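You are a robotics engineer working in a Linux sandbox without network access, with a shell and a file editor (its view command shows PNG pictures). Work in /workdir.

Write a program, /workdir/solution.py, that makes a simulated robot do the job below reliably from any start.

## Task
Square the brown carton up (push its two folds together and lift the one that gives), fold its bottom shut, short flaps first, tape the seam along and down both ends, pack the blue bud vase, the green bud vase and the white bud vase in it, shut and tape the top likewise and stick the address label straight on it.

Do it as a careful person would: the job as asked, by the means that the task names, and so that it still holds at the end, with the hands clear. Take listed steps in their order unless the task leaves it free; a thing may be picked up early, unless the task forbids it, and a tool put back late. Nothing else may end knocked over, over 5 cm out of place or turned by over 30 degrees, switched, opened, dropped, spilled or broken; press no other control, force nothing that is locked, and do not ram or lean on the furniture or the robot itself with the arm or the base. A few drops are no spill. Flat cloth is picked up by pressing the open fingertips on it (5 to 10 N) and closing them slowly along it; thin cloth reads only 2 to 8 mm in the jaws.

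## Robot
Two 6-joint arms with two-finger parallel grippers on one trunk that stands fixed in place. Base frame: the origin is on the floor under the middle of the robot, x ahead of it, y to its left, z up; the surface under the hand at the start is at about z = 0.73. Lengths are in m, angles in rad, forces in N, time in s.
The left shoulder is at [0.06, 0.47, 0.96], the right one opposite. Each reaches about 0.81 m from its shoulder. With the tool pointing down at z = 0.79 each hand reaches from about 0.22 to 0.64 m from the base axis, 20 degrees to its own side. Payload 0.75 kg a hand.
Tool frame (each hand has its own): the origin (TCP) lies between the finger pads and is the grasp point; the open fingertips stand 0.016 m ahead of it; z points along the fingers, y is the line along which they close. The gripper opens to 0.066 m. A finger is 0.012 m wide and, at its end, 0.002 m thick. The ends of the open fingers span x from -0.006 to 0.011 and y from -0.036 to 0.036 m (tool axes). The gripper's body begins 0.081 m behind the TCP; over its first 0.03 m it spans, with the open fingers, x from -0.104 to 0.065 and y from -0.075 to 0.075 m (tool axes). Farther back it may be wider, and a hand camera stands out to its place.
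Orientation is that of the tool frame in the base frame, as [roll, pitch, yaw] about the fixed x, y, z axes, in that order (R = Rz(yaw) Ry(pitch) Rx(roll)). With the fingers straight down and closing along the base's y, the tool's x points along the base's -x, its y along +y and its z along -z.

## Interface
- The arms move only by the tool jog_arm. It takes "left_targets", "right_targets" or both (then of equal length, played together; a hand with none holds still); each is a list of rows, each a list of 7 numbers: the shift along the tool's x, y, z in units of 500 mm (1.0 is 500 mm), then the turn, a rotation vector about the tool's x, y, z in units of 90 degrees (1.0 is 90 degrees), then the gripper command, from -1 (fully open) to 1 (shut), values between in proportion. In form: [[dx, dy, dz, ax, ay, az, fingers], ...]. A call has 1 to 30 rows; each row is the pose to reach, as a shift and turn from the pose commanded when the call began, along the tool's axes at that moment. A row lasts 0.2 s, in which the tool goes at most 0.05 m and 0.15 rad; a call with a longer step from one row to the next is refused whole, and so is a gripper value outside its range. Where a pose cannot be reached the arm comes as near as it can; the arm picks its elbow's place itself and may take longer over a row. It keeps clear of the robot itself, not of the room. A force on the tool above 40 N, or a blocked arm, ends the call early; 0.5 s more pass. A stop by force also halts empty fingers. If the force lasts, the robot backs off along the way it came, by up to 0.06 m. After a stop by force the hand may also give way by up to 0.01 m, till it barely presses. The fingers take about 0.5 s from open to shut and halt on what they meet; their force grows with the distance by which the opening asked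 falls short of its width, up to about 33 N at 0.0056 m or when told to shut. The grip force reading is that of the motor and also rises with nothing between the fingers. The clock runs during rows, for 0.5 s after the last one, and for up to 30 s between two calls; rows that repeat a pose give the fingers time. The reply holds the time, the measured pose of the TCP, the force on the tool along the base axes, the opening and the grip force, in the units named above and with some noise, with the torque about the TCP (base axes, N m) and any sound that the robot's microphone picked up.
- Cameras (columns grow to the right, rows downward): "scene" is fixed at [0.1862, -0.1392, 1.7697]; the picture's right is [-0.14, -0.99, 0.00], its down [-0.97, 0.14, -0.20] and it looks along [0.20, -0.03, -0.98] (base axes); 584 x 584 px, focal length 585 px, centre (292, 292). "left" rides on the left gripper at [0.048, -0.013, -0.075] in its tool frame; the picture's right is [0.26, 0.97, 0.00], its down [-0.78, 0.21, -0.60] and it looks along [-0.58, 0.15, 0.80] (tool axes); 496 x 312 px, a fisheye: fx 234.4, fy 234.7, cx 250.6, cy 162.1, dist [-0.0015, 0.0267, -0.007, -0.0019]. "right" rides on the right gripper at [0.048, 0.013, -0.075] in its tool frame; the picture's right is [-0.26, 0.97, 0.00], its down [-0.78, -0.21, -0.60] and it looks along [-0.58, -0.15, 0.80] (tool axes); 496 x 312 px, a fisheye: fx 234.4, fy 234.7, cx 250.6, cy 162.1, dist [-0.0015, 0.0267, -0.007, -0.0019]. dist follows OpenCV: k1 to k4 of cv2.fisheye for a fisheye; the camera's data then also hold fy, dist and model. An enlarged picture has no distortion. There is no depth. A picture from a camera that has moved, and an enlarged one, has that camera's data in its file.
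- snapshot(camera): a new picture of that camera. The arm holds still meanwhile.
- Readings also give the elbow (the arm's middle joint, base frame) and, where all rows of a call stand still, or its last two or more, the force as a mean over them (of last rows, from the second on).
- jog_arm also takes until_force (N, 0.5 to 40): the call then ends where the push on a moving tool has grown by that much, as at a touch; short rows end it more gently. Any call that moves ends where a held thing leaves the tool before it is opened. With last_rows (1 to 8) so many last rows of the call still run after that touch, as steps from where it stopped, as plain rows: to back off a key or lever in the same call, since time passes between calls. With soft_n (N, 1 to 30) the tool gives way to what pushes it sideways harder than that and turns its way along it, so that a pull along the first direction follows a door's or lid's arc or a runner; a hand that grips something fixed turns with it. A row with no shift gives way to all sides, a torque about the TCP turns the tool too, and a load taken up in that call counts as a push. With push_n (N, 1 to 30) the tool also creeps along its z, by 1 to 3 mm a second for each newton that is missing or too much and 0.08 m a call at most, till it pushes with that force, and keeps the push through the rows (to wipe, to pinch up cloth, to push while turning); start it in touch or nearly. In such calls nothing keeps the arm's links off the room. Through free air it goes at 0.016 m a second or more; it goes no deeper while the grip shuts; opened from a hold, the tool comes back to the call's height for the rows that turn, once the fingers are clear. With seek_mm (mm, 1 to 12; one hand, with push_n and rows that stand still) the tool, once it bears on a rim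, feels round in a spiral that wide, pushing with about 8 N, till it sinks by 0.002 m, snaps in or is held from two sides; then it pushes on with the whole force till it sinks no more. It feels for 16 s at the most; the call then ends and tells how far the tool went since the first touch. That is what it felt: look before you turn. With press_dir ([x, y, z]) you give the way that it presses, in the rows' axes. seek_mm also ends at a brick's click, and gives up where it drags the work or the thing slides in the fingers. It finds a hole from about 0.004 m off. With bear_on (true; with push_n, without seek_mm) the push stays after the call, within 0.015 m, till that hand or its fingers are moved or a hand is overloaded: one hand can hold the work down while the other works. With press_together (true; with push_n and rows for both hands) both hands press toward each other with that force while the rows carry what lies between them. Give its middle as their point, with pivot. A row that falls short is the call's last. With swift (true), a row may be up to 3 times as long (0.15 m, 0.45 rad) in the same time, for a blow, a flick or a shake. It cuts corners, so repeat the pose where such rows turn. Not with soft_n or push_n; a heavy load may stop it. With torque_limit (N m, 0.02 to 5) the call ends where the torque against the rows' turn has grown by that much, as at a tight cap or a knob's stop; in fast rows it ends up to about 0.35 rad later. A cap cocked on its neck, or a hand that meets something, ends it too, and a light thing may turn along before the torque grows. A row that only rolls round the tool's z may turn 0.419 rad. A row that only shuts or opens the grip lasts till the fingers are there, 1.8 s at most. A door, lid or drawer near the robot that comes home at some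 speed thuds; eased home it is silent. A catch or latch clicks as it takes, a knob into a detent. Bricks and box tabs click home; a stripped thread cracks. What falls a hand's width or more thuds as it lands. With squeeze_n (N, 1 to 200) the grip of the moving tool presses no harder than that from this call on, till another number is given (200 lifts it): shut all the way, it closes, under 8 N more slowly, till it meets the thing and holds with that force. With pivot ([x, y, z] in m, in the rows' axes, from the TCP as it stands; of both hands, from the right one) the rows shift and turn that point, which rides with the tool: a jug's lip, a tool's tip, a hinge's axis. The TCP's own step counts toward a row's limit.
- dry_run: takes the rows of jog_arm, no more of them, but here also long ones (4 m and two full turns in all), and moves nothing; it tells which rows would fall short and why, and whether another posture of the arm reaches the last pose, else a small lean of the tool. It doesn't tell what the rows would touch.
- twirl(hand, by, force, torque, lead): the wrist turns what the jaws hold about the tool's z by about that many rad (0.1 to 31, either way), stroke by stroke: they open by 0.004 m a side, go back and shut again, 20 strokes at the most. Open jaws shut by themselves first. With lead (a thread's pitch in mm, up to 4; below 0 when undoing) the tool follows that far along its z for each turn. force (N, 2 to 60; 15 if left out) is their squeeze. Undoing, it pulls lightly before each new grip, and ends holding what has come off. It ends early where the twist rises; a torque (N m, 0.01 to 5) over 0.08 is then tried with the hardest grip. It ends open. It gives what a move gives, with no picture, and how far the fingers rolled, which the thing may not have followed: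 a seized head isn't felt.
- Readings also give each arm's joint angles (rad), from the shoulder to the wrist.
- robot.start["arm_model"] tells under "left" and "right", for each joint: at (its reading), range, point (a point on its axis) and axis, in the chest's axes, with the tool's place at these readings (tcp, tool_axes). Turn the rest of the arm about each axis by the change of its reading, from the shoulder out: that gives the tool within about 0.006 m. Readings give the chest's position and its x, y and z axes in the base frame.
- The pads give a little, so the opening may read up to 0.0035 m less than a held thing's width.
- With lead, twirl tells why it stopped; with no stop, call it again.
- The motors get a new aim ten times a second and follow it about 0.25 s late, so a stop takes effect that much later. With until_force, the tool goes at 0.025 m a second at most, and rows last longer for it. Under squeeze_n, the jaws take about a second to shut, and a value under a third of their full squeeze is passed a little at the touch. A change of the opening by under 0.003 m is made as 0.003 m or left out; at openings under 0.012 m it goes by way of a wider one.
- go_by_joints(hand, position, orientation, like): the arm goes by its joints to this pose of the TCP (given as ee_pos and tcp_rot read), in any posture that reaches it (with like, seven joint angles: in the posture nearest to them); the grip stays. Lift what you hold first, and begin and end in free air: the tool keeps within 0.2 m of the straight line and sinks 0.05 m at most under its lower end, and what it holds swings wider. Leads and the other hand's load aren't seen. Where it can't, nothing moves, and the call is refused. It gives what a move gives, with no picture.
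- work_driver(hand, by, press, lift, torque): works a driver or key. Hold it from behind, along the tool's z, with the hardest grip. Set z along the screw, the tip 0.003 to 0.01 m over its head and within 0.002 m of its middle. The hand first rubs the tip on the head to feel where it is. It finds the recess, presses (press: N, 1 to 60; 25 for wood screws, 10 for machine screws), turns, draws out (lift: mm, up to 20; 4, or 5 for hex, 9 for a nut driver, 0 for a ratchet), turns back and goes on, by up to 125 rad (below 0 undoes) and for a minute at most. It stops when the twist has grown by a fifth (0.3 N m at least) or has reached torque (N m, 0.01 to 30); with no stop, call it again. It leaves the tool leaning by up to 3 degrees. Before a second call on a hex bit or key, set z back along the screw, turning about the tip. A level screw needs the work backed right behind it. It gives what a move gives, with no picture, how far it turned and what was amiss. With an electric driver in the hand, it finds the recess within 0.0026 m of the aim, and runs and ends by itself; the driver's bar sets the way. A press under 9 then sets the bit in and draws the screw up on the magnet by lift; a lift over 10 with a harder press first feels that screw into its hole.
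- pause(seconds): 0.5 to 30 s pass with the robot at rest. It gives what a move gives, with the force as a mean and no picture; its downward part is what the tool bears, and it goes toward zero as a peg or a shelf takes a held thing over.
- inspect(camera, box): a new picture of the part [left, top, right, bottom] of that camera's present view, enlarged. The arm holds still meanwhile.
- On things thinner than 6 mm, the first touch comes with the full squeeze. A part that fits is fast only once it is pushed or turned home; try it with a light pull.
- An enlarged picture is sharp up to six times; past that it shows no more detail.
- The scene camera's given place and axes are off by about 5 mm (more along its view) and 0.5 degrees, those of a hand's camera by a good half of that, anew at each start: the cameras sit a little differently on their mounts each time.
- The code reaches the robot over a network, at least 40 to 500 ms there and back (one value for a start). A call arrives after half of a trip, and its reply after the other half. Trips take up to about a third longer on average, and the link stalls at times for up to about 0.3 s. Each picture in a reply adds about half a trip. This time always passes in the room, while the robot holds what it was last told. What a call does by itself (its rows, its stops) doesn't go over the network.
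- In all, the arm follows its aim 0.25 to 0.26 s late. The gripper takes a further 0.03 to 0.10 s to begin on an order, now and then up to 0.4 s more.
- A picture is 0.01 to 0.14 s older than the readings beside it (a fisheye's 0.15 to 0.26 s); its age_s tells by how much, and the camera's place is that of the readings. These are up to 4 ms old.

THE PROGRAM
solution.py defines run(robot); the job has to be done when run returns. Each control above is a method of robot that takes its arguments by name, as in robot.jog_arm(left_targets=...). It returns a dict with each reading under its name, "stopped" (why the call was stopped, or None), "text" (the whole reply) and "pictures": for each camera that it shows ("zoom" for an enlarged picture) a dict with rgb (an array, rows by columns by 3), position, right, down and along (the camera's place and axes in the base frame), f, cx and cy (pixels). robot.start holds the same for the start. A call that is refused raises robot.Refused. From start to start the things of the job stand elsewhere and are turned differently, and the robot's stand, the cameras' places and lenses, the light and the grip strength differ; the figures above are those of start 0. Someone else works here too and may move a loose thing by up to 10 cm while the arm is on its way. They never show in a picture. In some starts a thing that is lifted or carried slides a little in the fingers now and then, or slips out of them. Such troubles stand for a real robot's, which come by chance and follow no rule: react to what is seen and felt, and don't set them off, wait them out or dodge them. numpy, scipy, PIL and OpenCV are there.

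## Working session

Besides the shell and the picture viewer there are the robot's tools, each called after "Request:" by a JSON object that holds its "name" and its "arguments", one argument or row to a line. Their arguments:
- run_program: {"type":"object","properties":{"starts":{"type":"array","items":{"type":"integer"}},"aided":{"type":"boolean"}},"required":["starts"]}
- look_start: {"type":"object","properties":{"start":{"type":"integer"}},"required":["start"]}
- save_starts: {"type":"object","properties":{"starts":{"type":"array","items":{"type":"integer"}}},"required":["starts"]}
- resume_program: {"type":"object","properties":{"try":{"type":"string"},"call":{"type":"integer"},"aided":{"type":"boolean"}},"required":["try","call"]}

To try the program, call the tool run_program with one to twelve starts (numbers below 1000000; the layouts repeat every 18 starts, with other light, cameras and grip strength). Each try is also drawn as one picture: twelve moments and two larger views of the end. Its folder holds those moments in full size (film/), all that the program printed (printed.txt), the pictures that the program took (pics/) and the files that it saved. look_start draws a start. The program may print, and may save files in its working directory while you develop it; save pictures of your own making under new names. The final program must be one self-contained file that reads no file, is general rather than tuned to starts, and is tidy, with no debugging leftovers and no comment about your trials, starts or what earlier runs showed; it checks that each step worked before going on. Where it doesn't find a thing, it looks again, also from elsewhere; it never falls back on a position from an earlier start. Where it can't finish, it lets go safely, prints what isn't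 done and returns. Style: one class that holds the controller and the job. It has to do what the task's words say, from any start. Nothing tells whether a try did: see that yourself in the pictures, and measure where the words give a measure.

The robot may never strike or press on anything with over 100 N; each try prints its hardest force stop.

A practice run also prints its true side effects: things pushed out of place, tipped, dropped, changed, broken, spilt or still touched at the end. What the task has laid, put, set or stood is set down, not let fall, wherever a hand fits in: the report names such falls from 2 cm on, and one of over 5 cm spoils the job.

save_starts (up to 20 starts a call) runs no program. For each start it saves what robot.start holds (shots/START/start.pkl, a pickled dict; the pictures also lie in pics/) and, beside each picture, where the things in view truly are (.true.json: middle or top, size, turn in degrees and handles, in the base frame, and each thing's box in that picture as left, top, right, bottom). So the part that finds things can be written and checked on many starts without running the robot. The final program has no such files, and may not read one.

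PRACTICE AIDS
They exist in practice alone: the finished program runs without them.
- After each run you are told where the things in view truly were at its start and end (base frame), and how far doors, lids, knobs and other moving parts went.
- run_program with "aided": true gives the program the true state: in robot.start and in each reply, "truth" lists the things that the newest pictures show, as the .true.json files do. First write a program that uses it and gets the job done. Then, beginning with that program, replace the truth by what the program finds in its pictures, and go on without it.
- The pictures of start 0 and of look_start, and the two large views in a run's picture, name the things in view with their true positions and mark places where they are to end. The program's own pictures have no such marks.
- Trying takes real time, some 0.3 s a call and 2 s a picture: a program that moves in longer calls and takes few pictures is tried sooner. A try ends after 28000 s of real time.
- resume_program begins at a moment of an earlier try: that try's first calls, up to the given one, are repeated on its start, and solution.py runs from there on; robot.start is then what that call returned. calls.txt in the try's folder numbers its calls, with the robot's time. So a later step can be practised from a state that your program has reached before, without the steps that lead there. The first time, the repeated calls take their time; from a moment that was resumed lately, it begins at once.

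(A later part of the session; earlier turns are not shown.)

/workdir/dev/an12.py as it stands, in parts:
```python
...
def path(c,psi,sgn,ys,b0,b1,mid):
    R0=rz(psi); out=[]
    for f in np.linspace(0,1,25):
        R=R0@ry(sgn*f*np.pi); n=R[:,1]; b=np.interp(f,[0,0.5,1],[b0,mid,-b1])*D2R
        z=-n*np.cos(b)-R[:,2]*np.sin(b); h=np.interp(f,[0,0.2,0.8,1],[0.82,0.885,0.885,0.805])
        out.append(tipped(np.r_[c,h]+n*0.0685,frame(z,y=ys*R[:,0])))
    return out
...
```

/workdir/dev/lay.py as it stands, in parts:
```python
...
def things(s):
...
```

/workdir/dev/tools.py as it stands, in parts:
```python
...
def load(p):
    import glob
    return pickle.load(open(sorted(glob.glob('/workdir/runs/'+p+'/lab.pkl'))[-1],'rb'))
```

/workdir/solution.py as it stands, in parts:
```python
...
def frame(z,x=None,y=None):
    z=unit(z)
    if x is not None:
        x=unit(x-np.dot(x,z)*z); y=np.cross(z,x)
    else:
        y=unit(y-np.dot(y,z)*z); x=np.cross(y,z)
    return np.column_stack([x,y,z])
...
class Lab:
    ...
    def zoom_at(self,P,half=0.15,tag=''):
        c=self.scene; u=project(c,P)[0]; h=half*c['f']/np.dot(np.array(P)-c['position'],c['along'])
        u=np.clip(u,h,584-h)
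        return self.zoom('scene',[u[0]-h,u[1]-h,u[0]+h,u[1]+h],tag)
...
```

```bash
mkdir -p /workdir/src && cd /workdir/src && cat > 1_base.py <<'E'
"""Squares a flat carton, shuts and tapes its bottom, packs three vases, shuts and tapes its top and labels it.

The carton's frame has its origin in the middle of the carton, x along the seam toward the near end,
y toward the front wall (the right arm's side) and z along the tube.
"""
import itertools

import cv2
import numpy as np
from scipy.optimize import least_squares
from scipy.spatial.distance import cdist
from scipy.spatial.transform import Rotation

DEG = np.pi / 180
X, Y, Z = np.eye(3)
SIDES = ('left', 'right')
TABLE = 0.73

# Arms
SIGN = {'left': -1.0, 'right': 1.0}
SHOULDER = {'left': np.array([0.06, 0.47, 0.96]), 'right': np.array([0.06, -0.47, 0.96])}
UPPER_ARM, ELBOW_BEND, FOREARM, HAND = 0.30594, 0.1962, 0.3, 0.1997
JOINT_LOW = np.array([-3.054, -1.815, 0.035, -3.054, -1.8326, -3.054])
JOINT_HIGH = np.array([3.054, 1.2217, 3.1067, 3.054, 2.199, 3.054])
JOINT_FRICTION = np.array([0.0025, 0.018, 0.008, 0.0035, 0.004, 0.0035])
JOINT_STIFFNESS = np.array([140.0, 265, 227, 50, 50, 15])
TIP, WIDE = 0.016, 0.066

# Carton: half of its inner length and width, half heights at the long and short hinges, flap and card
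HALF_L, HALF_W, LONG_H, SHORT_H, FLAP, CARD = 0.1, 0.065, 0.048, 0.0445, 0.066, 0.0035
FLAT_SKEW = 2 * DEG


# ---------------------------------------------------------------- geometry

def spin(axis, angle):
    """Rotation about a base axis; an array of angles gives an array of rotations."""
    i, j = (axis + 1) % 3, (axis + 2) % 3
    R = np.zeros(np.shape(angle) + (3, 3))
    R[..., axis, axis] = 1
    R[..., i, i] = R[..., j, j] = np.cos(angle)
    R[..., j, i] = np.sin(angle)
    R[..., i, j] = -R[..., j, i]
    return R


def pose(position, R=np.eye(3)):
    T = np.zeros(np.shape(R)[:-2] + (4, 4))
    T[..., :3, :3], T[..., :3, 3], T[..., 3, 3] = R, position, 1
    return T


def level(x, y, z, yaw):
    return pose([x, y, z], spin(2, yaw))


def inverse(T):
    return pose(-T[:3, :3].T @ T[:3, 3], T[:3, :3].T)


def apply(T, points):
    """Points given in the frame T (or in each of an array of frames), in the frame that T is given in."""
    points = np.asarray(points, float)
    if T.ndim == 2:
        return points @ T[:3, :3].T + T[:3, 3]
    return points @ T[:, :3, :3].transpose(0, 2, 1) + T[:, None, :3, 3]


def shifted(T, offset):
    return pose(T[:3, 3] + offset, T[:3, :3])


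def twist(vector):
    """The pose for a shift and a rotation vector."""
    return pose(vector[:3], Rotation.from_rotvec(vector[3:]).as_matrix())


def rotation_vector(R):
    return Rotation.from_matrix(R).as_rotvec()


def norm(v):
    return np.linalg.norm(v, axis=-1)


def unit(v):
    return np.asarray(v, float) / (norm(v)[..., None] + 1e-12)


def wrap(angle):
    return (angle + np.pi) % (2 * np.pi) - np.pi


def bearing(v):
    return np.arctan2(v[1], v[0])


def toward(heading):
    return np.array([np.cos(heading), np.sin(heading), 0.0])


def apart(A, B):
    """Distance and angle between two poses."""
    return norm(A[:3, 3] - B[:3, 3]), np.arccos(np.clip((np.sum(A[:3, :3] * B[:3, :3]) - 1) / 2, -1, 1))


def between(A, B, count):
    """So many poses on the straight way from A to B, B being the last."""
    parts = np.arange(1, count + 1)[:, None] / count
    turns = Rotation.from_rotvec(parts * rotation_vector(A[:3, :3].T @ B[:3, :3])).as_matrix()
    return list(pose(A[:3, 3] + parts * (B[:3, 3] - A[:3, 3]), A[:3, :3] @ turns))


def tool(heading, pitch, roll=0.0):
    """Orientation of a tool that points toward a heading, pitch degrees below level; at roll 0 its camera is under it."""
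    return spin(2, heading) @ spin(1, (90 + pitch) * DEG) @ spin(2, roll * DEG)


def tip_at(point, R, x=0.003, y=0.0):
    """Tool pose that brings the spot (x, y) of the fingers' end to a point."""
    return pose(np.asarray(point) - R @ [x, y, TIP], R)


def tip_of(T, x=0.003, y=0.0):
    return apply(T, [x, y, TIP])


# ---------------------------------------------------------------- kinematics

def chain(side, q):
    """Tool pose, elbow, wrist and joint axes of a posture, or of an array of postures."""
    s, q = SIGN[side], np.asarray(q).T
    waist = spin(2, s * q[0])
    elbow = SHOULDER[side] + (waist @ spin(1, q[1] + ELBOW_BEND))[..., 2] * UPPER_ARM
    fore = waist @ spin(1, q[1] + q[2])
    wrist = elbow + fore[..., 2] * FOREARM
    rolled = fore @ spin(2, s * q[3])
    R = rolled @ spin(1, q[4]) @ spin(2, s * q[5])
    axes = [s * waist[..., 2], waist[..., 1], waist[..., 1], s * fore[..., 2], rolled[..., 1], s * R[..., 2]]
    return pose(wrist + R[..., 2] * HAND, R), elbow, wrist, np.array(axes)


def forward(side, q):
    return chain(side, q)[0]


def postures(side, T):
    """The joint angles that give a tool pose: with the wrist bent either way, or none."""
    wrist = T[:3, 3] - HAND * T[:3, 2] - SHOULDER[side]
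    cosine = (wrist @ wrist - UPPER_ARM ** 2 - FOREARM ** 2) / (2 * UPPER_ARM * FOREARM)
    if abs(cosine) > 0.975:
        return []
    s, waist, bend = SIGN[side], bearing(wrist), np.arccos(cosine)
    shoulder = (np.arctan2(norm(wrist[:2]), wrist[2]) - ELBOW_BEND
                - np.arctan2(FOREARM * np.sin(bend), UPPER_ARM + FOREARM * cosine))
    M = (spin(2, waist) @ spin(1, shoulder + bend + ELBOW_BEND)).T @ T[:3, :3]
    a, b, c = np.arctan2(M[1, 2], M[0, 2]), np.arccos(np.clip(M[2, 2], -1, 1)), np.arctan2(M[2, 1], -M[2, 0])
    arm = [s * waist, shoulder, bend + ELBOW_BEND]
    return [np.array(arm + [s * a, b, s * c]), np.array(arm + [s * wrap(a + np.pi), -b, s * wrap(c + np.pi)])]


def give(side, q, force, load):
    """How far the soft joints yield to the arm's weight, to a push with that force and to a load (mass, centre)."""
    T, elbow, wrist, axes = chain(side, q)
    pivots = np.array([SHOULDER[side], SHOULDER[side], elbow, wrist, wrist, wrist])
    upper, fore, hand = elbow - SHOULDER[side], wrist - elbow, T[:3, 3] - wrist
    arms = np.array([0 * Z, 0.068 * upper + 0.034 * fore + 0.035 * hand, 0.02 * fore + 0.008 * hand,
                     0.055 * hand, 0.04 * hand, 0 * Z])
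    moments = np.cross(T[:3, 3] - pivots, force) + np.cross(apply(T, load[1]) - pivots, 9.81 * load[0] * Z)
    return np.sum(axes * (np.cross(arms, Z) + moments / JOINT_STIFFNESS[:, None]), axis=1)


def grid(*ranges):
    return np.array(list(itertools.product(*ranges)), float)


def hand_points(side, opening):
    """Points on the outside of a hand, in its tool frame."""
    half = 500 * opening
    fingers = [grid(x, (-y - half, -half, half, y + half), [z])
               for x, y, z in (((-1, 7), 2, 16), ((-10, 12), 10, 0), ((-19, 19), 24, -24), ((-28, 28), 32, -50))]
    rail = [grid((-20, 20), (-76, -52, 52, 76), (-70, -98)), grid((-40, 30), (-26, 0, 26), (-70, -98))]
    camera = grid((42, 65), (4 * SIGN[side], 24 * SIGN[side]), (-68, -92))
    housing = grid((-112, -80, -50), (-28, 0, 28), (-94, -134))
    wrist = grid((-32, 32), (-32, 32), (-134, -165, -200, -230))
    return np.vstack(fingers + rail + [camera, housing, wrist]) / 1000


HAND_BALLS = np.array([[0, 0, -0.025], [0, -0.045, -0.085], [0, 0.045, -0.085], [-0.08, 0, -0.114],
                       [0.053, 0, -0.08], [0, 0, -0.14], [0, 0, -0.2]])
BALL_RADII = np.array([0.045, 0.045, 0.045, 0.047, 0.03, 0.05, 0.05] + [0.05] * 5 + [0.06] * 4)


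def arm_balls(side, q):
    """Centres of the balls that cover an arm, for an array of postures."""
    T, elbow, wrist, _ = chain(side, q)
    fore = [wrist + (elbow - wrist) * part for part in (0.2, 0.4, 0.6, 0.8, 1.0)]
    upper = [elbow + (SHOULDER[side] - elbow) * part for part in (0.25, 0.5, 0.75, 1.0)]
    return np.concatenate([apply(T, HAND_BALLS), np.stack(fore + upper, axis=1)], axis=1)


def block_distance(block, points):
    """Distance of points from a block (pose, half sizes); negative inside it."""
    over = np.abs((points - block[0][:3, 3]) @ block[0][:3, :3]) - block[1]
    return norm(np.maximum(over, 0)) + np.minimum(over.max(axis=-1), 0)


E
cat > 2_models.py <<'E'
# ---------------------------------------------------------------- shapes of the things, each a list of convex solids

CUBE = grid((0, 1), (0, 1), (0, 1))
RING = np.array([toward(angle) for angle in np.arange(20) * np.pi / 10])
VASE_HEIGHT, VASE_RADIUS, BOARD_TOP, LABEL_Z = 0.07, 0.0265, TABLE + 0.012, TABLE + 0.075
LABEL_HALF = np.array([0.051, 0.03, 0.0001])
BOARD_HALF = np.array([0.095, 0.085, 0.006])
GUN_Z = TABLE + 0.029
GUN_HUB, GUN_HANDLE = np.array([-0.106, 0.06, 0.0]), np.array([-0.231, 0.0335, 0.0])


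def brick(centre, half):
    return np.asarray(centre) + (2 * CUBE - 1) * half


def drum(centre, *rings):
    """A round solid through the rings (radius, height)."""
    return np.vstack([centre + RING * radius + Z * height for radius, height in rings])


def placed(T, solids):
    return [apply(T, solid) for solid in solids]


def carton(skew, upper, lower):
    """Walls and flaps in the carton's frame; the flaps' angles, inward, go near, front, far, back."""
    u, v = X * HALF_L, toward(skew) * HALF_W
    corners, solids = [u - v, u + v, v - u, -u - v, u - v], []
    for k in range(4):
        start, edge, height = corners[k], corners[k + 1] - corners[k], LONG_H if k % 2 else SHORT_H
        along = edge / np.hypot(edge[0], edge[1])
        out = np.array([along[1], -along[0], 0])
        solids.append(start - Z * height + CUBE @ [edge, 2 * height * Z, out * CARD])
        for up, angle in ((Z, upper[k]), (-Z, lower[k])):
            reach, face = up * np.cos(angle) - out * np.sin(angle), out * np.cos(angle) + up * np.sin(angle)
            hinge = start + along * 0.004 + (out - face) * CARD / 2 + up * height
            solids.append(hinge + CUBE @ [edge - along * 0.008, reach * FLAP, face * CARD])
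    return solids


def lying(x, y, yaw, skew):
    """Frame of a carton that lies on a long wall; its upper flaps are those toward the robot."""
    return pose([x, y, TABLE + CARD + HALF_W * np.sin(skew)], spin(2, yaw) @ spin(0, np.pi / 2))


FLAT_CARTON = carton(FLAT_SKEW, np.zeros(4), np.zeros(4))


def flat_shape(p):
    return placed(lying(*p, FLAT_SKEW), FLAT_CARTON)


def tube_shape(p):
    return placed(lying(*p), carton(p[3], np.zeros(4), np.zeros(4)))


def board_shape(p):
    return placed(level(p[0], p[1], TABLE + BOARD_HALF[2], p[2]), [brick(0 * Z, BOARD_HALF)])


def label_shape(p):
    return placed(level(p[0], p[1], LABEL_Z, p[2]), [brick(0 * Z, LABEL_HALF)])


# The red parts of the tape gun. Its frame lies in the roller, x toward the nose, z out of the hub.
GUN_RED = [drum(GUN_HUB, (0.037, 0.02), (0.037, 0.025)), brick(GUN_HANDLE, [0.063, 0.0095, 0.013])]


def gun_shape(p):
    return placed(level(p[0], p[1], GUN_Z, p[2]), GUN_RED)


E
cat > 3_vision.py <<'E'
# ---------------------------------------------------------------- pictures

def project(view, points):
    d = points - view['position']
    x, y, z = d @ view['right'], d @ view['down'], d @ view['along']
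    if view.get('model') == 'fisheye':
        r = np.hypot(x, y) + 1e-12
        angle = np.arctan2(r, z)
        scale = angle * np.polyval([*view['dist'][::-1], 1], np.minimum(angle, 1.3) ** 2) / r
    else:
        scale = 1 / np.maximum(z, 1e-3)
    return np.stack([view['cx'] + view['f'] * x * scale, view['cy'] + view.get('fy', view['f']) * y * scale], axis=-1)


def moved(view, T):
    """The view with its camera carried along by the motion T."""
    axes = {name: T[:3, :3] @ view[name] for name in ('right', 'down', 'along')}
    return dict(view, position=apply(T, view['position']), **axes)


def sample(image, pixels):
    """Values of a one-channel image at these pixels; NaN outside it."""
    flat = np.asarray(pixels, np.float32).reshape(-1, 2) - 0.5
    padded = np.resize(flat, (len(flat) // 1000 + 1, 1000, 2))
    values = cv2.remap(image, padded, None, cv2.INTER_LINEAR, borderMode=cv2.BORDER_CONSTANT, borderValue=np.nan)
    return values.ravel()[:len(flat)].reshape(np.shape(pixels)[:-1])


def table_colour(view):
    """The colour that the bare table has in a camera, scaled to a mean of one; None where it shows too little of it."""
    pixels = project(view, grid(np.linspace(0.3, 0.6, 30), np.linspace(-0.7, 0.15, 70), [TABLE]))
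    colours = np.stack([sample(view['rgb'][..., k].astype(np.float32), pixels) for k in range(3)], axis=1) + 4
    colours = colours[np.isfinite(colours[:, 0]) & (colours.max(axis=1) < 255) & (colours.min(axis=1) > 60)]
    if len(colours) < 100:
        return None
    colours = colours[colours[:, 2] > 0.85 * np.percentile(colours[:, 2], 95)]
    return np.median(colours / colours.mean(axis=1, keepdims=True), axis=0)


def tint_maps(rgb, white):
    """For each colour of the job, how much of it each pixel has, from 0 to 1; NaN on the dark grey robot."""
    image = (cv2.GaussianBlur(rgb.astype(np.float32), (0, 0), 0.7) + 4) / white.astype(np.float32)
    r, g, b = np.log(image).transpose(2, 0, 1)
    light = image.mean(axis=2) / np.percentile(image.mean(axis=2), 92)
    grey = (light < 0.45) & (r - b < 0.13) & (np.abs(g - r) < 0.25) & (b - g < 0.35)
    robot = cv2.dilate(cv2.morphologyEx(grey.astype(np.uint8), cv2.MORPH_OPEN, np.ones((3, 3))), np.ones((5, 5))) > 0
    maps = {'brown': (r - b) / 0.34, 'wood': (r - b) / 0.17, 'red': (r - g - 0.45) / 0.45, 'tape': (r - b - 0.5) / 0.35,
            'blue': (b - r - 0.15) / 0.5, 'green': (g - r - 0.08) / 0.25}
    maps = {name: np.where(robot & (name in ('brown', 'wood')), np.nan, np.clip(value, 0, 1)).astype(np.float32)
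            for name, value in maps.items()}
    maps['wood'] -= np.clip((r - b - 0.24) / 0.08, 0, 1)
    maps['white'] = (np.clip(light, 0, 1) * np.clip(1 - (np.abs(r - b + 0.1) - 0.1) / 0.25, 0, 1)).astype(np.float32)
    maps['dark'] = np.clip((0.6 - light) / 0.3, 0, 1).astype(np.float32)
    maps['channels'] = [np.ascontiguousarray(channel) for channel in (r, g, b)]
    return maps


def rim(view, solid):
    """Indices of a convex solid's corners along its outline in a view."""
    rays = solid - view['position']
    axis = unit(rays.mean(axis=0))
    across = unit(np.cross(axis, view['down']))
    plane = rays @ np.array([across, np.cross(axis, across)]).T / np.maximum(rays @ axis, 1e-3)[:, None]
    return cv2.convexHull((1000 * plane).astype(np.float32), returnPoints=False).ravel()


def outline(view, solids, spacing):
    """Spots on the joint outline of solids: weights on their corners, pixels and outward normals."""
    corners, first = np.vstack(solids), 0
    cover = np.zeros((2 * view['rgb'].shape[0], 2 * view['rgb'].shape[1]), np.uint8)
    weights, pixels, normals = [], [], []
    for solid in solids:
        ring = rim(view, solid) + first
        ends, first = np.roll(ring, -1), first + len(solid)
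        lengths = norm(corners[ends] - corners[ring])
        counts = np.ceil(lengths / spacing).astype(int)
        edge = np.repeat(np.arange(len(ring)), counts)
        part = np.concatenate([(np.arange(n) + 0.5) / n for n in counts])
        spots = np.zeros((len(edge), len(corners)))
        spots[np.arange(len(edge)), ring[edge]], spots[np.arange(len(edge)), ends[edge]] = 1 - part, part
        at = project(view, spots @ corners)
        tangent = unit(project(view, spots @ corners + 0.01 * (corners[ends] - corners[ring])[edge]) - at)
        normal = tangent[:, ::-1] * [1, -1]
        normal *= np.sign(np.sum((at - at.mean(axis=0)) * normal))
        hull = cv2.convexHull(np.clip(2 * np.vstack([at, project(view, corners[ring])]), -4e3, 4e3).astype(np.int32))
        cv2.fillConvexPoly(cover, hull, 1)
        long = lengths[edge] > min(0.005, lengths.max() / 2)
        weights, pixels, normals = weights + [spots[long]], pixels + [at[long]], normals + [normal[long]]
    weights, pixels, normals = np.vstack(weights), np.vstack(pixels), np.vstack(normals)
    cover = cover.astype(np.float32)
    bare = (sample(cover, 2 * (pixels + 1.5 * normals)) < 0.5) & (sample(cover, 2 * (pixels + 4 * normals)) < 0.5)
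    return weights[bare], pixels[bare], normals[bare]


def find_edges(view, tint, solids, reach, spacing=0.008):
    """Where the tint really ends, within reach (m) of each outline spot; also the share of spots in view that found it."""
    weights, pixels, normals = outline(view, solids, spacing)
    span = np.clip(reach * view['f'] / norm(np.vstack(solids).mean(axis=0) - view['position']), 2, 40)
    steps = np.arange(-span, span + 0.1, 0.25)
    line = pixels[:, None] + steps[None, :, None] * normals[:, None]
    image, side = view['maps'][tint], 1.5 * normals[:, None]
    drop = sample(image, line - side) - sample(image, line + side)
    seen = np.isfinite(drop[:, len(steps) // 2])
    drop = np.nan_to_num(drop)
    best = (drop * (1 - 0.4 * np.abs(steps) / span)).argmax(axis=1)
    near = drop * (np.abs(steps - steps[best][:, None]) <= 2)
    peak = np.maximum(near - 0.6 * near.max(axis=1, keepdims=True), 0) + 1e-9
    found = pixels + (peak @ steps / peak.sum(axis=1))[:, None] * normals
    good = seen & (near.max(axis=1) > 0.3)
    return {'weights': weights[good], 'pixels': found[good], 'normals': normals[good], 'seen': int(seen.sum())}


def edge_errors(view, corners, edges):
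    """How far (mm) the outline lies from the edges found."""
    points = edges['weights'] @ corners
    pixels = np.sum((project(view, points) - edges['pixels']) * edges['normals'], axis=1)
    return pixels * norm(points - view['position']) * 1000 / view['f']


def refine(views, tint, shape, guess, spread, reaches=(0.012, 0.006, 0.003)):
    """Fits a shape's numbers to its outline in the views. Gives them, the share of the outline that fits and its spots."""
    guess, spread = np.asarray(guess, float), np.asarray(spread, float)
    p = guess
    for reach in reaches:
        edges = [find_edges(view, tint, shape(p), reach) for view in views]

        def errors(numbers):
            corners = np.vstack(shape(numbers))
            return np.concatenate([edge_errors(*pair, found) for found, pair in zip(edges, itertools.product(views, [corners]))]
                                  + [3 * (numbers - guess) / spread])

        fit = least_squares(errors, p, x_scale=spread, loss='cauchy', f_scale=250 * reach, max_nfev=10)
        p = fit.x
    hits = int(np.sum(np.abs(fit.fun[:-len(p)]) < 2))
    return p, hits / max(1, sum(found['seen'] for found in edges)), hits


def seek(views, tint, shape, guess, reach, turns, cell=0.004, bonus=None):
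    """Tries a shape at every place within reach of a guess (x, y, yaw, ...) and every turn; gives the best and its score."""
    guess = np.asarray(guess, float)
    corners = np.vstack(shape(guess))
    height, band = corners[:, 2].mean(), max(3, round(0.02 / cell)) | 1
    half = int((1.5 * norm(corners[:, :2] - guess[:2]).max() + 0.03) / cell)
    slack = int(reach / cell)
    axis = np.arange(-half - slack, half + slack + 1) * cell
    plane = np.stack(np.broadcast_arrays(guess[0] + axis, guess[1] + axis[:, None], height), axis=-1)
    images = [np.nan_to_num(2 * sample(view['maps'][tint], project(view, plane)) - 1) for view in views]
    best = (-np.inf, guess)
    for turn in turns:
        p = guess + turn * (np.arange(len(guess)) == 2)
        score, solids = 0, shape(p)
        for view, image in zip(views, images):
            inside = np.zeros((2 * half + 1, 2 * half + 1), np.uint8)
            for solid in solids:
                rays = solid - view['position']
                hit = view['position'] + rays * ((height - view['position'][2]) / np.minimum(rays[:, 2:], -0.02))
                cv2.fillConvexPoly(inside, cv2.convexHull(np.round((hit[:, :2] - guess[:2]) / cell + half).astype(np.int32)), 1)
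            kernel = np.ones((band, band))
            core, around = inside.astype(np.float32), (cv2.dilate(inside, kernel) - inside).astype(np.float32)
            core -= 0.7 * cv2.erode(inside, kernel)
            score = score + cv2.matchTemplate(image, core / core.sum() - around / max(around.sum(), 1), cv2.TM_CCORR) / 2
        _, top, _, spot = cv2.minMaxLoc(score / len(views))
        if top > best[0]:
            p[:2] += (np.array(spot) - slack) * cell
            best = (top, p)
    return best[1], best[0]


E
cat > mk.sh <<'E'
#!/bin/bash
# mk.sh [dev file]: builds solution.py (final when no argument)
cd /workdir/src; cat [0-8]_*.py > lib.py
if [ -n "$1" ]; then cat lib.py dev.py "$1" > ../solution.py; else cat lib.py 9_main.py > ../solution.py; fi
python3 -m py_compile ../solution.py
E
chmod +x mk.sh; cat [0-8]_*.py > lib.py
cat > t_util.py <<'E'
import sys,pickle,time,glob,json
sys.path.insert(0,'/workdir/dev')
from lay import things
sys.path.insert(0,'/workdir/src')
from lib import *
np.set_printoptions(precision=3,suppress=True,linewidth=200)
def prep(p,white=None):
    p=dict(p); 
    for k in('position','right','down','along'): p[k]=np.array(p[k])
    p['maps']=tint_maps(p['rgb'],table_colour(p) if white is None else white); return p
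def draw(view,solids_list,crop=None):
    im=np.ascontiguousarray(view['rgb'][:,:,::-1])
    for solids in solids_list:
        for u in outline(view,solids,0.008)[1]: cv2.circle(im,(int(u[0]),int(u[1])),1,(255,0,255),-1)
    return im
def tile(ims,cols,w,out='/workdir/view/a.png'):
    ims=[cv2.resize(i,(w,int(w*i.shape[0]/i.shape[1])),interpolation=cv2.INTER_AREA) for i in ims]; rows=[]
    for k in range(0,len(ims),cols):
        r=ims[k:k+cols]; h=max(i.shape[0] for i in r); row=np.zeros((h,w*cols,3),np.uint8)
        for j,i in enumerate(r): row[:i.shape[0],j*w:(j+1)*w]=i
        rows.append(row)
    cv2.imwrite(out,np.vstack(rows))
STARTS=list(range(18))+list(range(1001,1021))
E
cat > t1.py <<'E'
from t_util import *
for s in STARTS:
    v=prep(pickle.load(open(f'../shots/{s}/start.pkl','rb'))['pictures']['scene']); T=things(s); t0=time.time()
    c=T['brown carton']; C=np.array(c['centre'][:2])+0.065*toward(c['yaw']*DEG)[:2]
    p,sc=seek([v],'brown',flat_shape,[0.42,-0.22,-np.pi/2],0.28,np.arange(-90,90,4)*DEG,0.006)
    p,share,n=refine([v],'brown',flat_shape,p,[0.02,0.02,0.1]); out=f'{s} carton {np.round((p[:2]-C)*1000)} {p[2]/DEG-c["yaw"]:.1f} sc{sc:.2f} sh{share:.2f} n{n}'
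    b=T['vase board']; p,sc=seek([v],'wood',board_shape,[0.38,0.08,0],0.2,np.arange(0,180,5)*DEG); p,share,n=refine([v],'wood',board_shape,p,[0.02,0.02,0.1])
    out+=f' | board {np.round((p[:2]-b["centre"][:2])*1000)} {wrap(2*(p[2]-b["yaw"]*DEG))/2/DEG:.0f} sc{sc:.2f} sh{share:.2f}'
    print(out,'%.1fs'%(time.time()-t0))
E
python3 t1.py
```

```text
0 carton [3. 1.] -0.4 sc0.57 sh0.93 n143 | board [3. 1.] -0 sc0.56 sh1.00 0.1s
1 carton [ 2. 19.] -0.3 sc0.62 sh0.86 n152 | board [ 3. 20.] -0 sc0.47 sh0.95 0.1s
2 carton [-3. -4.] 0.0 sc0.75 sh0.97 n195 | board [-2. -6.] -0 sc0.37 sh0.84 0.1s
3 carton [ 1. -2.] -0.4 sc0.63 sh0.81 n153 | board [ 2. -2.] -1 sc0.47 sh0.97 0.1s
4 carton [-3. -7.] -0.0 sc0.62 sh0.84 n152 | board [-3. -6.] 0 sc0.54 sh0.95 0.1s
5 carton [-9.  1.] -0.6 sc0.44 sh0.89 n153 | board [-8.  3.] -0 sc0.50 sh0.88 0.1s
6 carton [-11.  -7.] -0.1 sc0.50 sh0.82 n128 | board [-8. -8.] -0 sc0.46 sh0.87 0.1s
7 carton [-6.  6.] -1.0 sc0.79 sh0.96 n206 | board [-4.  5.] -0 sc0.50 sh0.96 0.1s
8 carton [-4. -0.] -0.1 sc0.51 sh0.85 n123 | board [-3. -0.] -1 sc0.55 sh0.91 0.1s
9 carton [3. 2.] -0.6 sc0.74 sh0.93 n138 | board [ 4. -1.] 0 sc0.48 sh0.84 0.1s
10 carton [-0.  8.] -0.2 sc0.49 sh0.88 n106 | board [-2.  7.] 0 sc0.49 sh1.00 0.1s
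11 carton [ 4. -4.] 0.4 sc0.66 sh0.89 n164 | board [ 3. -5.] -0 sc0.51 sh0.97 0.1s
12 carton [ 6. 14.] 0.2 sc0.56 sh0.94 n136 | board [ 3. 15.] 1 sc0.52 sh0.72 0.1s
13 carton [-1.  2.] 0.2 sc0.63 sh0.90 n171 | board [-2.  4.] 1 sc0.31 sh0.98 0.1s
14 carton [ -2. -15.] 0.0 sc0.72 sh0.70 n119 | board [ -0. -17.] 0 sc0.44 sh0.80 0.1s
15 carton [ 2. -2.] 0.1 sc0.62 sh0.76 n146 | board [ 4. -2.] -1 sc0.47 sh0.91 0.1s
16 carton [-2.  5.] 0.6 sc0.76 sh0.80 n160 | board [-4.  2.] -0 sc0.33 sh0.71 0.1s
17 carton [-0.  3.] -0.8 sc0.73 sh0.89 n177 | board [4. 5.] 0 sc0.43 sh0.84 0.1s
1001 carton [ 3. 17.] 0.8 sc0.60 sh1.00 n142 | board [-1. 17.] 0 sc0.48 sh0.98 0.1s
1002 carton [14.  4.] -0.0 sc0.72 sh0.73 n155 | board [14.  4.] 0 sc0.47 sh0.89 0.1s
1003 carton [ 4. -2.] 0.6 sc0.52 sh0.79 n161 | board [ 1. -3.] 1 sc0.43 sh0.97 0.1s
1004 carton [-1.  8.] -0.3 sc0.41 sh0.90 n155 | board [0. 8.] 0 sc0.51 sh1.00 0.1s
1005 carton [6. 4.] 0.4 sc0.47 sh0.92 n159 | board [4. 2.] 0 sc0.43 sh1.00 0.1s
1006 carton [ 2. -6.] 0.3 sc0.52 sh0.98 n164 | board [ 1. -5.] -0 sc0.34 sh0.96 0.1s
1007 carton [-9. -8.] -0.4 sc0.73 sh1.00 n198 | board [ -9. -10.] 0 sc0.40 sh0.85 0.1s
1008 carton [ 6. -0.] 0.6 sc0.62 sh0.83 n146 | board [ 4. -3.] -0 sc0.45 sh0.99 0.1s
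1009 carton [5. 7.] 0.2 sc0.80 sh0.99 n163 | board [4. 6.] -0 sc0.43 sh0.77 0.1s
1010 carton [-5.  3.] 0.1 sc0.59 sh0.99 n144 | board [-4.  4.] 0 sc0.46 sh0.95 0.1s
1011 carton [  6. -13.] 0.2 sc0.70 sh0.72 n135 | board [  4. -11.] -1 sc0.38 sh0.75 0.1s
1012 carton [ 7. -2.] 0.3 sc0.80 sh0.77 n121 | board [5. 2.] -0 sc0.37 sh0.79 0.1s
1013 carton [-2.  1.] -0.2 sc0.73 sh0.89 n170 | board [-1.  1.] 1 sc0.28 sh0.61 0.1s
1014 carton [-0. -1.] 0.3 sc0.73 sh0.94 n188 | board [-2. -2.] 0 sc0.38 sh0.65 0.1s
1015 carton [9. 3.] -0.7 sc0.69 sh0.51 n85 | board [11. 14.] -0 sc0.42 sh0.56 0.1s
1016 carton [ 4. -7.] 0.6 sc0.48 sh0.71 n108 | board [ 1. -2.] 0 sc0.60 sh0.83 0.1s
1017 carton [-10.  11.] 0.6 sc0.56 sh0.95 n146 | board [-11.  10.] 1 sc0.51 sh1.00 0.1s
1018 carton [7. 4.] -0.2 sc0.58 sh0.95 n144 | board [5. 3.] -0 sc0.51 sh1.00 0.1s
1019 carton [3. 7.] 0.1 sc0.51 sh0.98 n138 | board [4. 6.] -0 sc0.50 sh1.00 0.1s
1020 carton [-13.  -2.] -0.0 sc0.64 sh0.69 n109 | board [-14.  -6.] 0 sc0.53 sh0.73 0.1s
```

```bash
cd /workdir; ls; ls src; wc -l src/*.py dev/core.py
```

```text
__pycache__
dev
pics
runs
shots
solution.py
src
start0
view
1_base.py
2_models.py
3_vision.py
lib.py
mk.sh
t1.py
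t_util.py
  207 src/1_base.py
   72 src/2_models.py
  168 src/3_vision.py
  447 src/lib.py
    9 src/t1.py
   23 src/t_util.py
  510 dev/core.py
 1436 total
```

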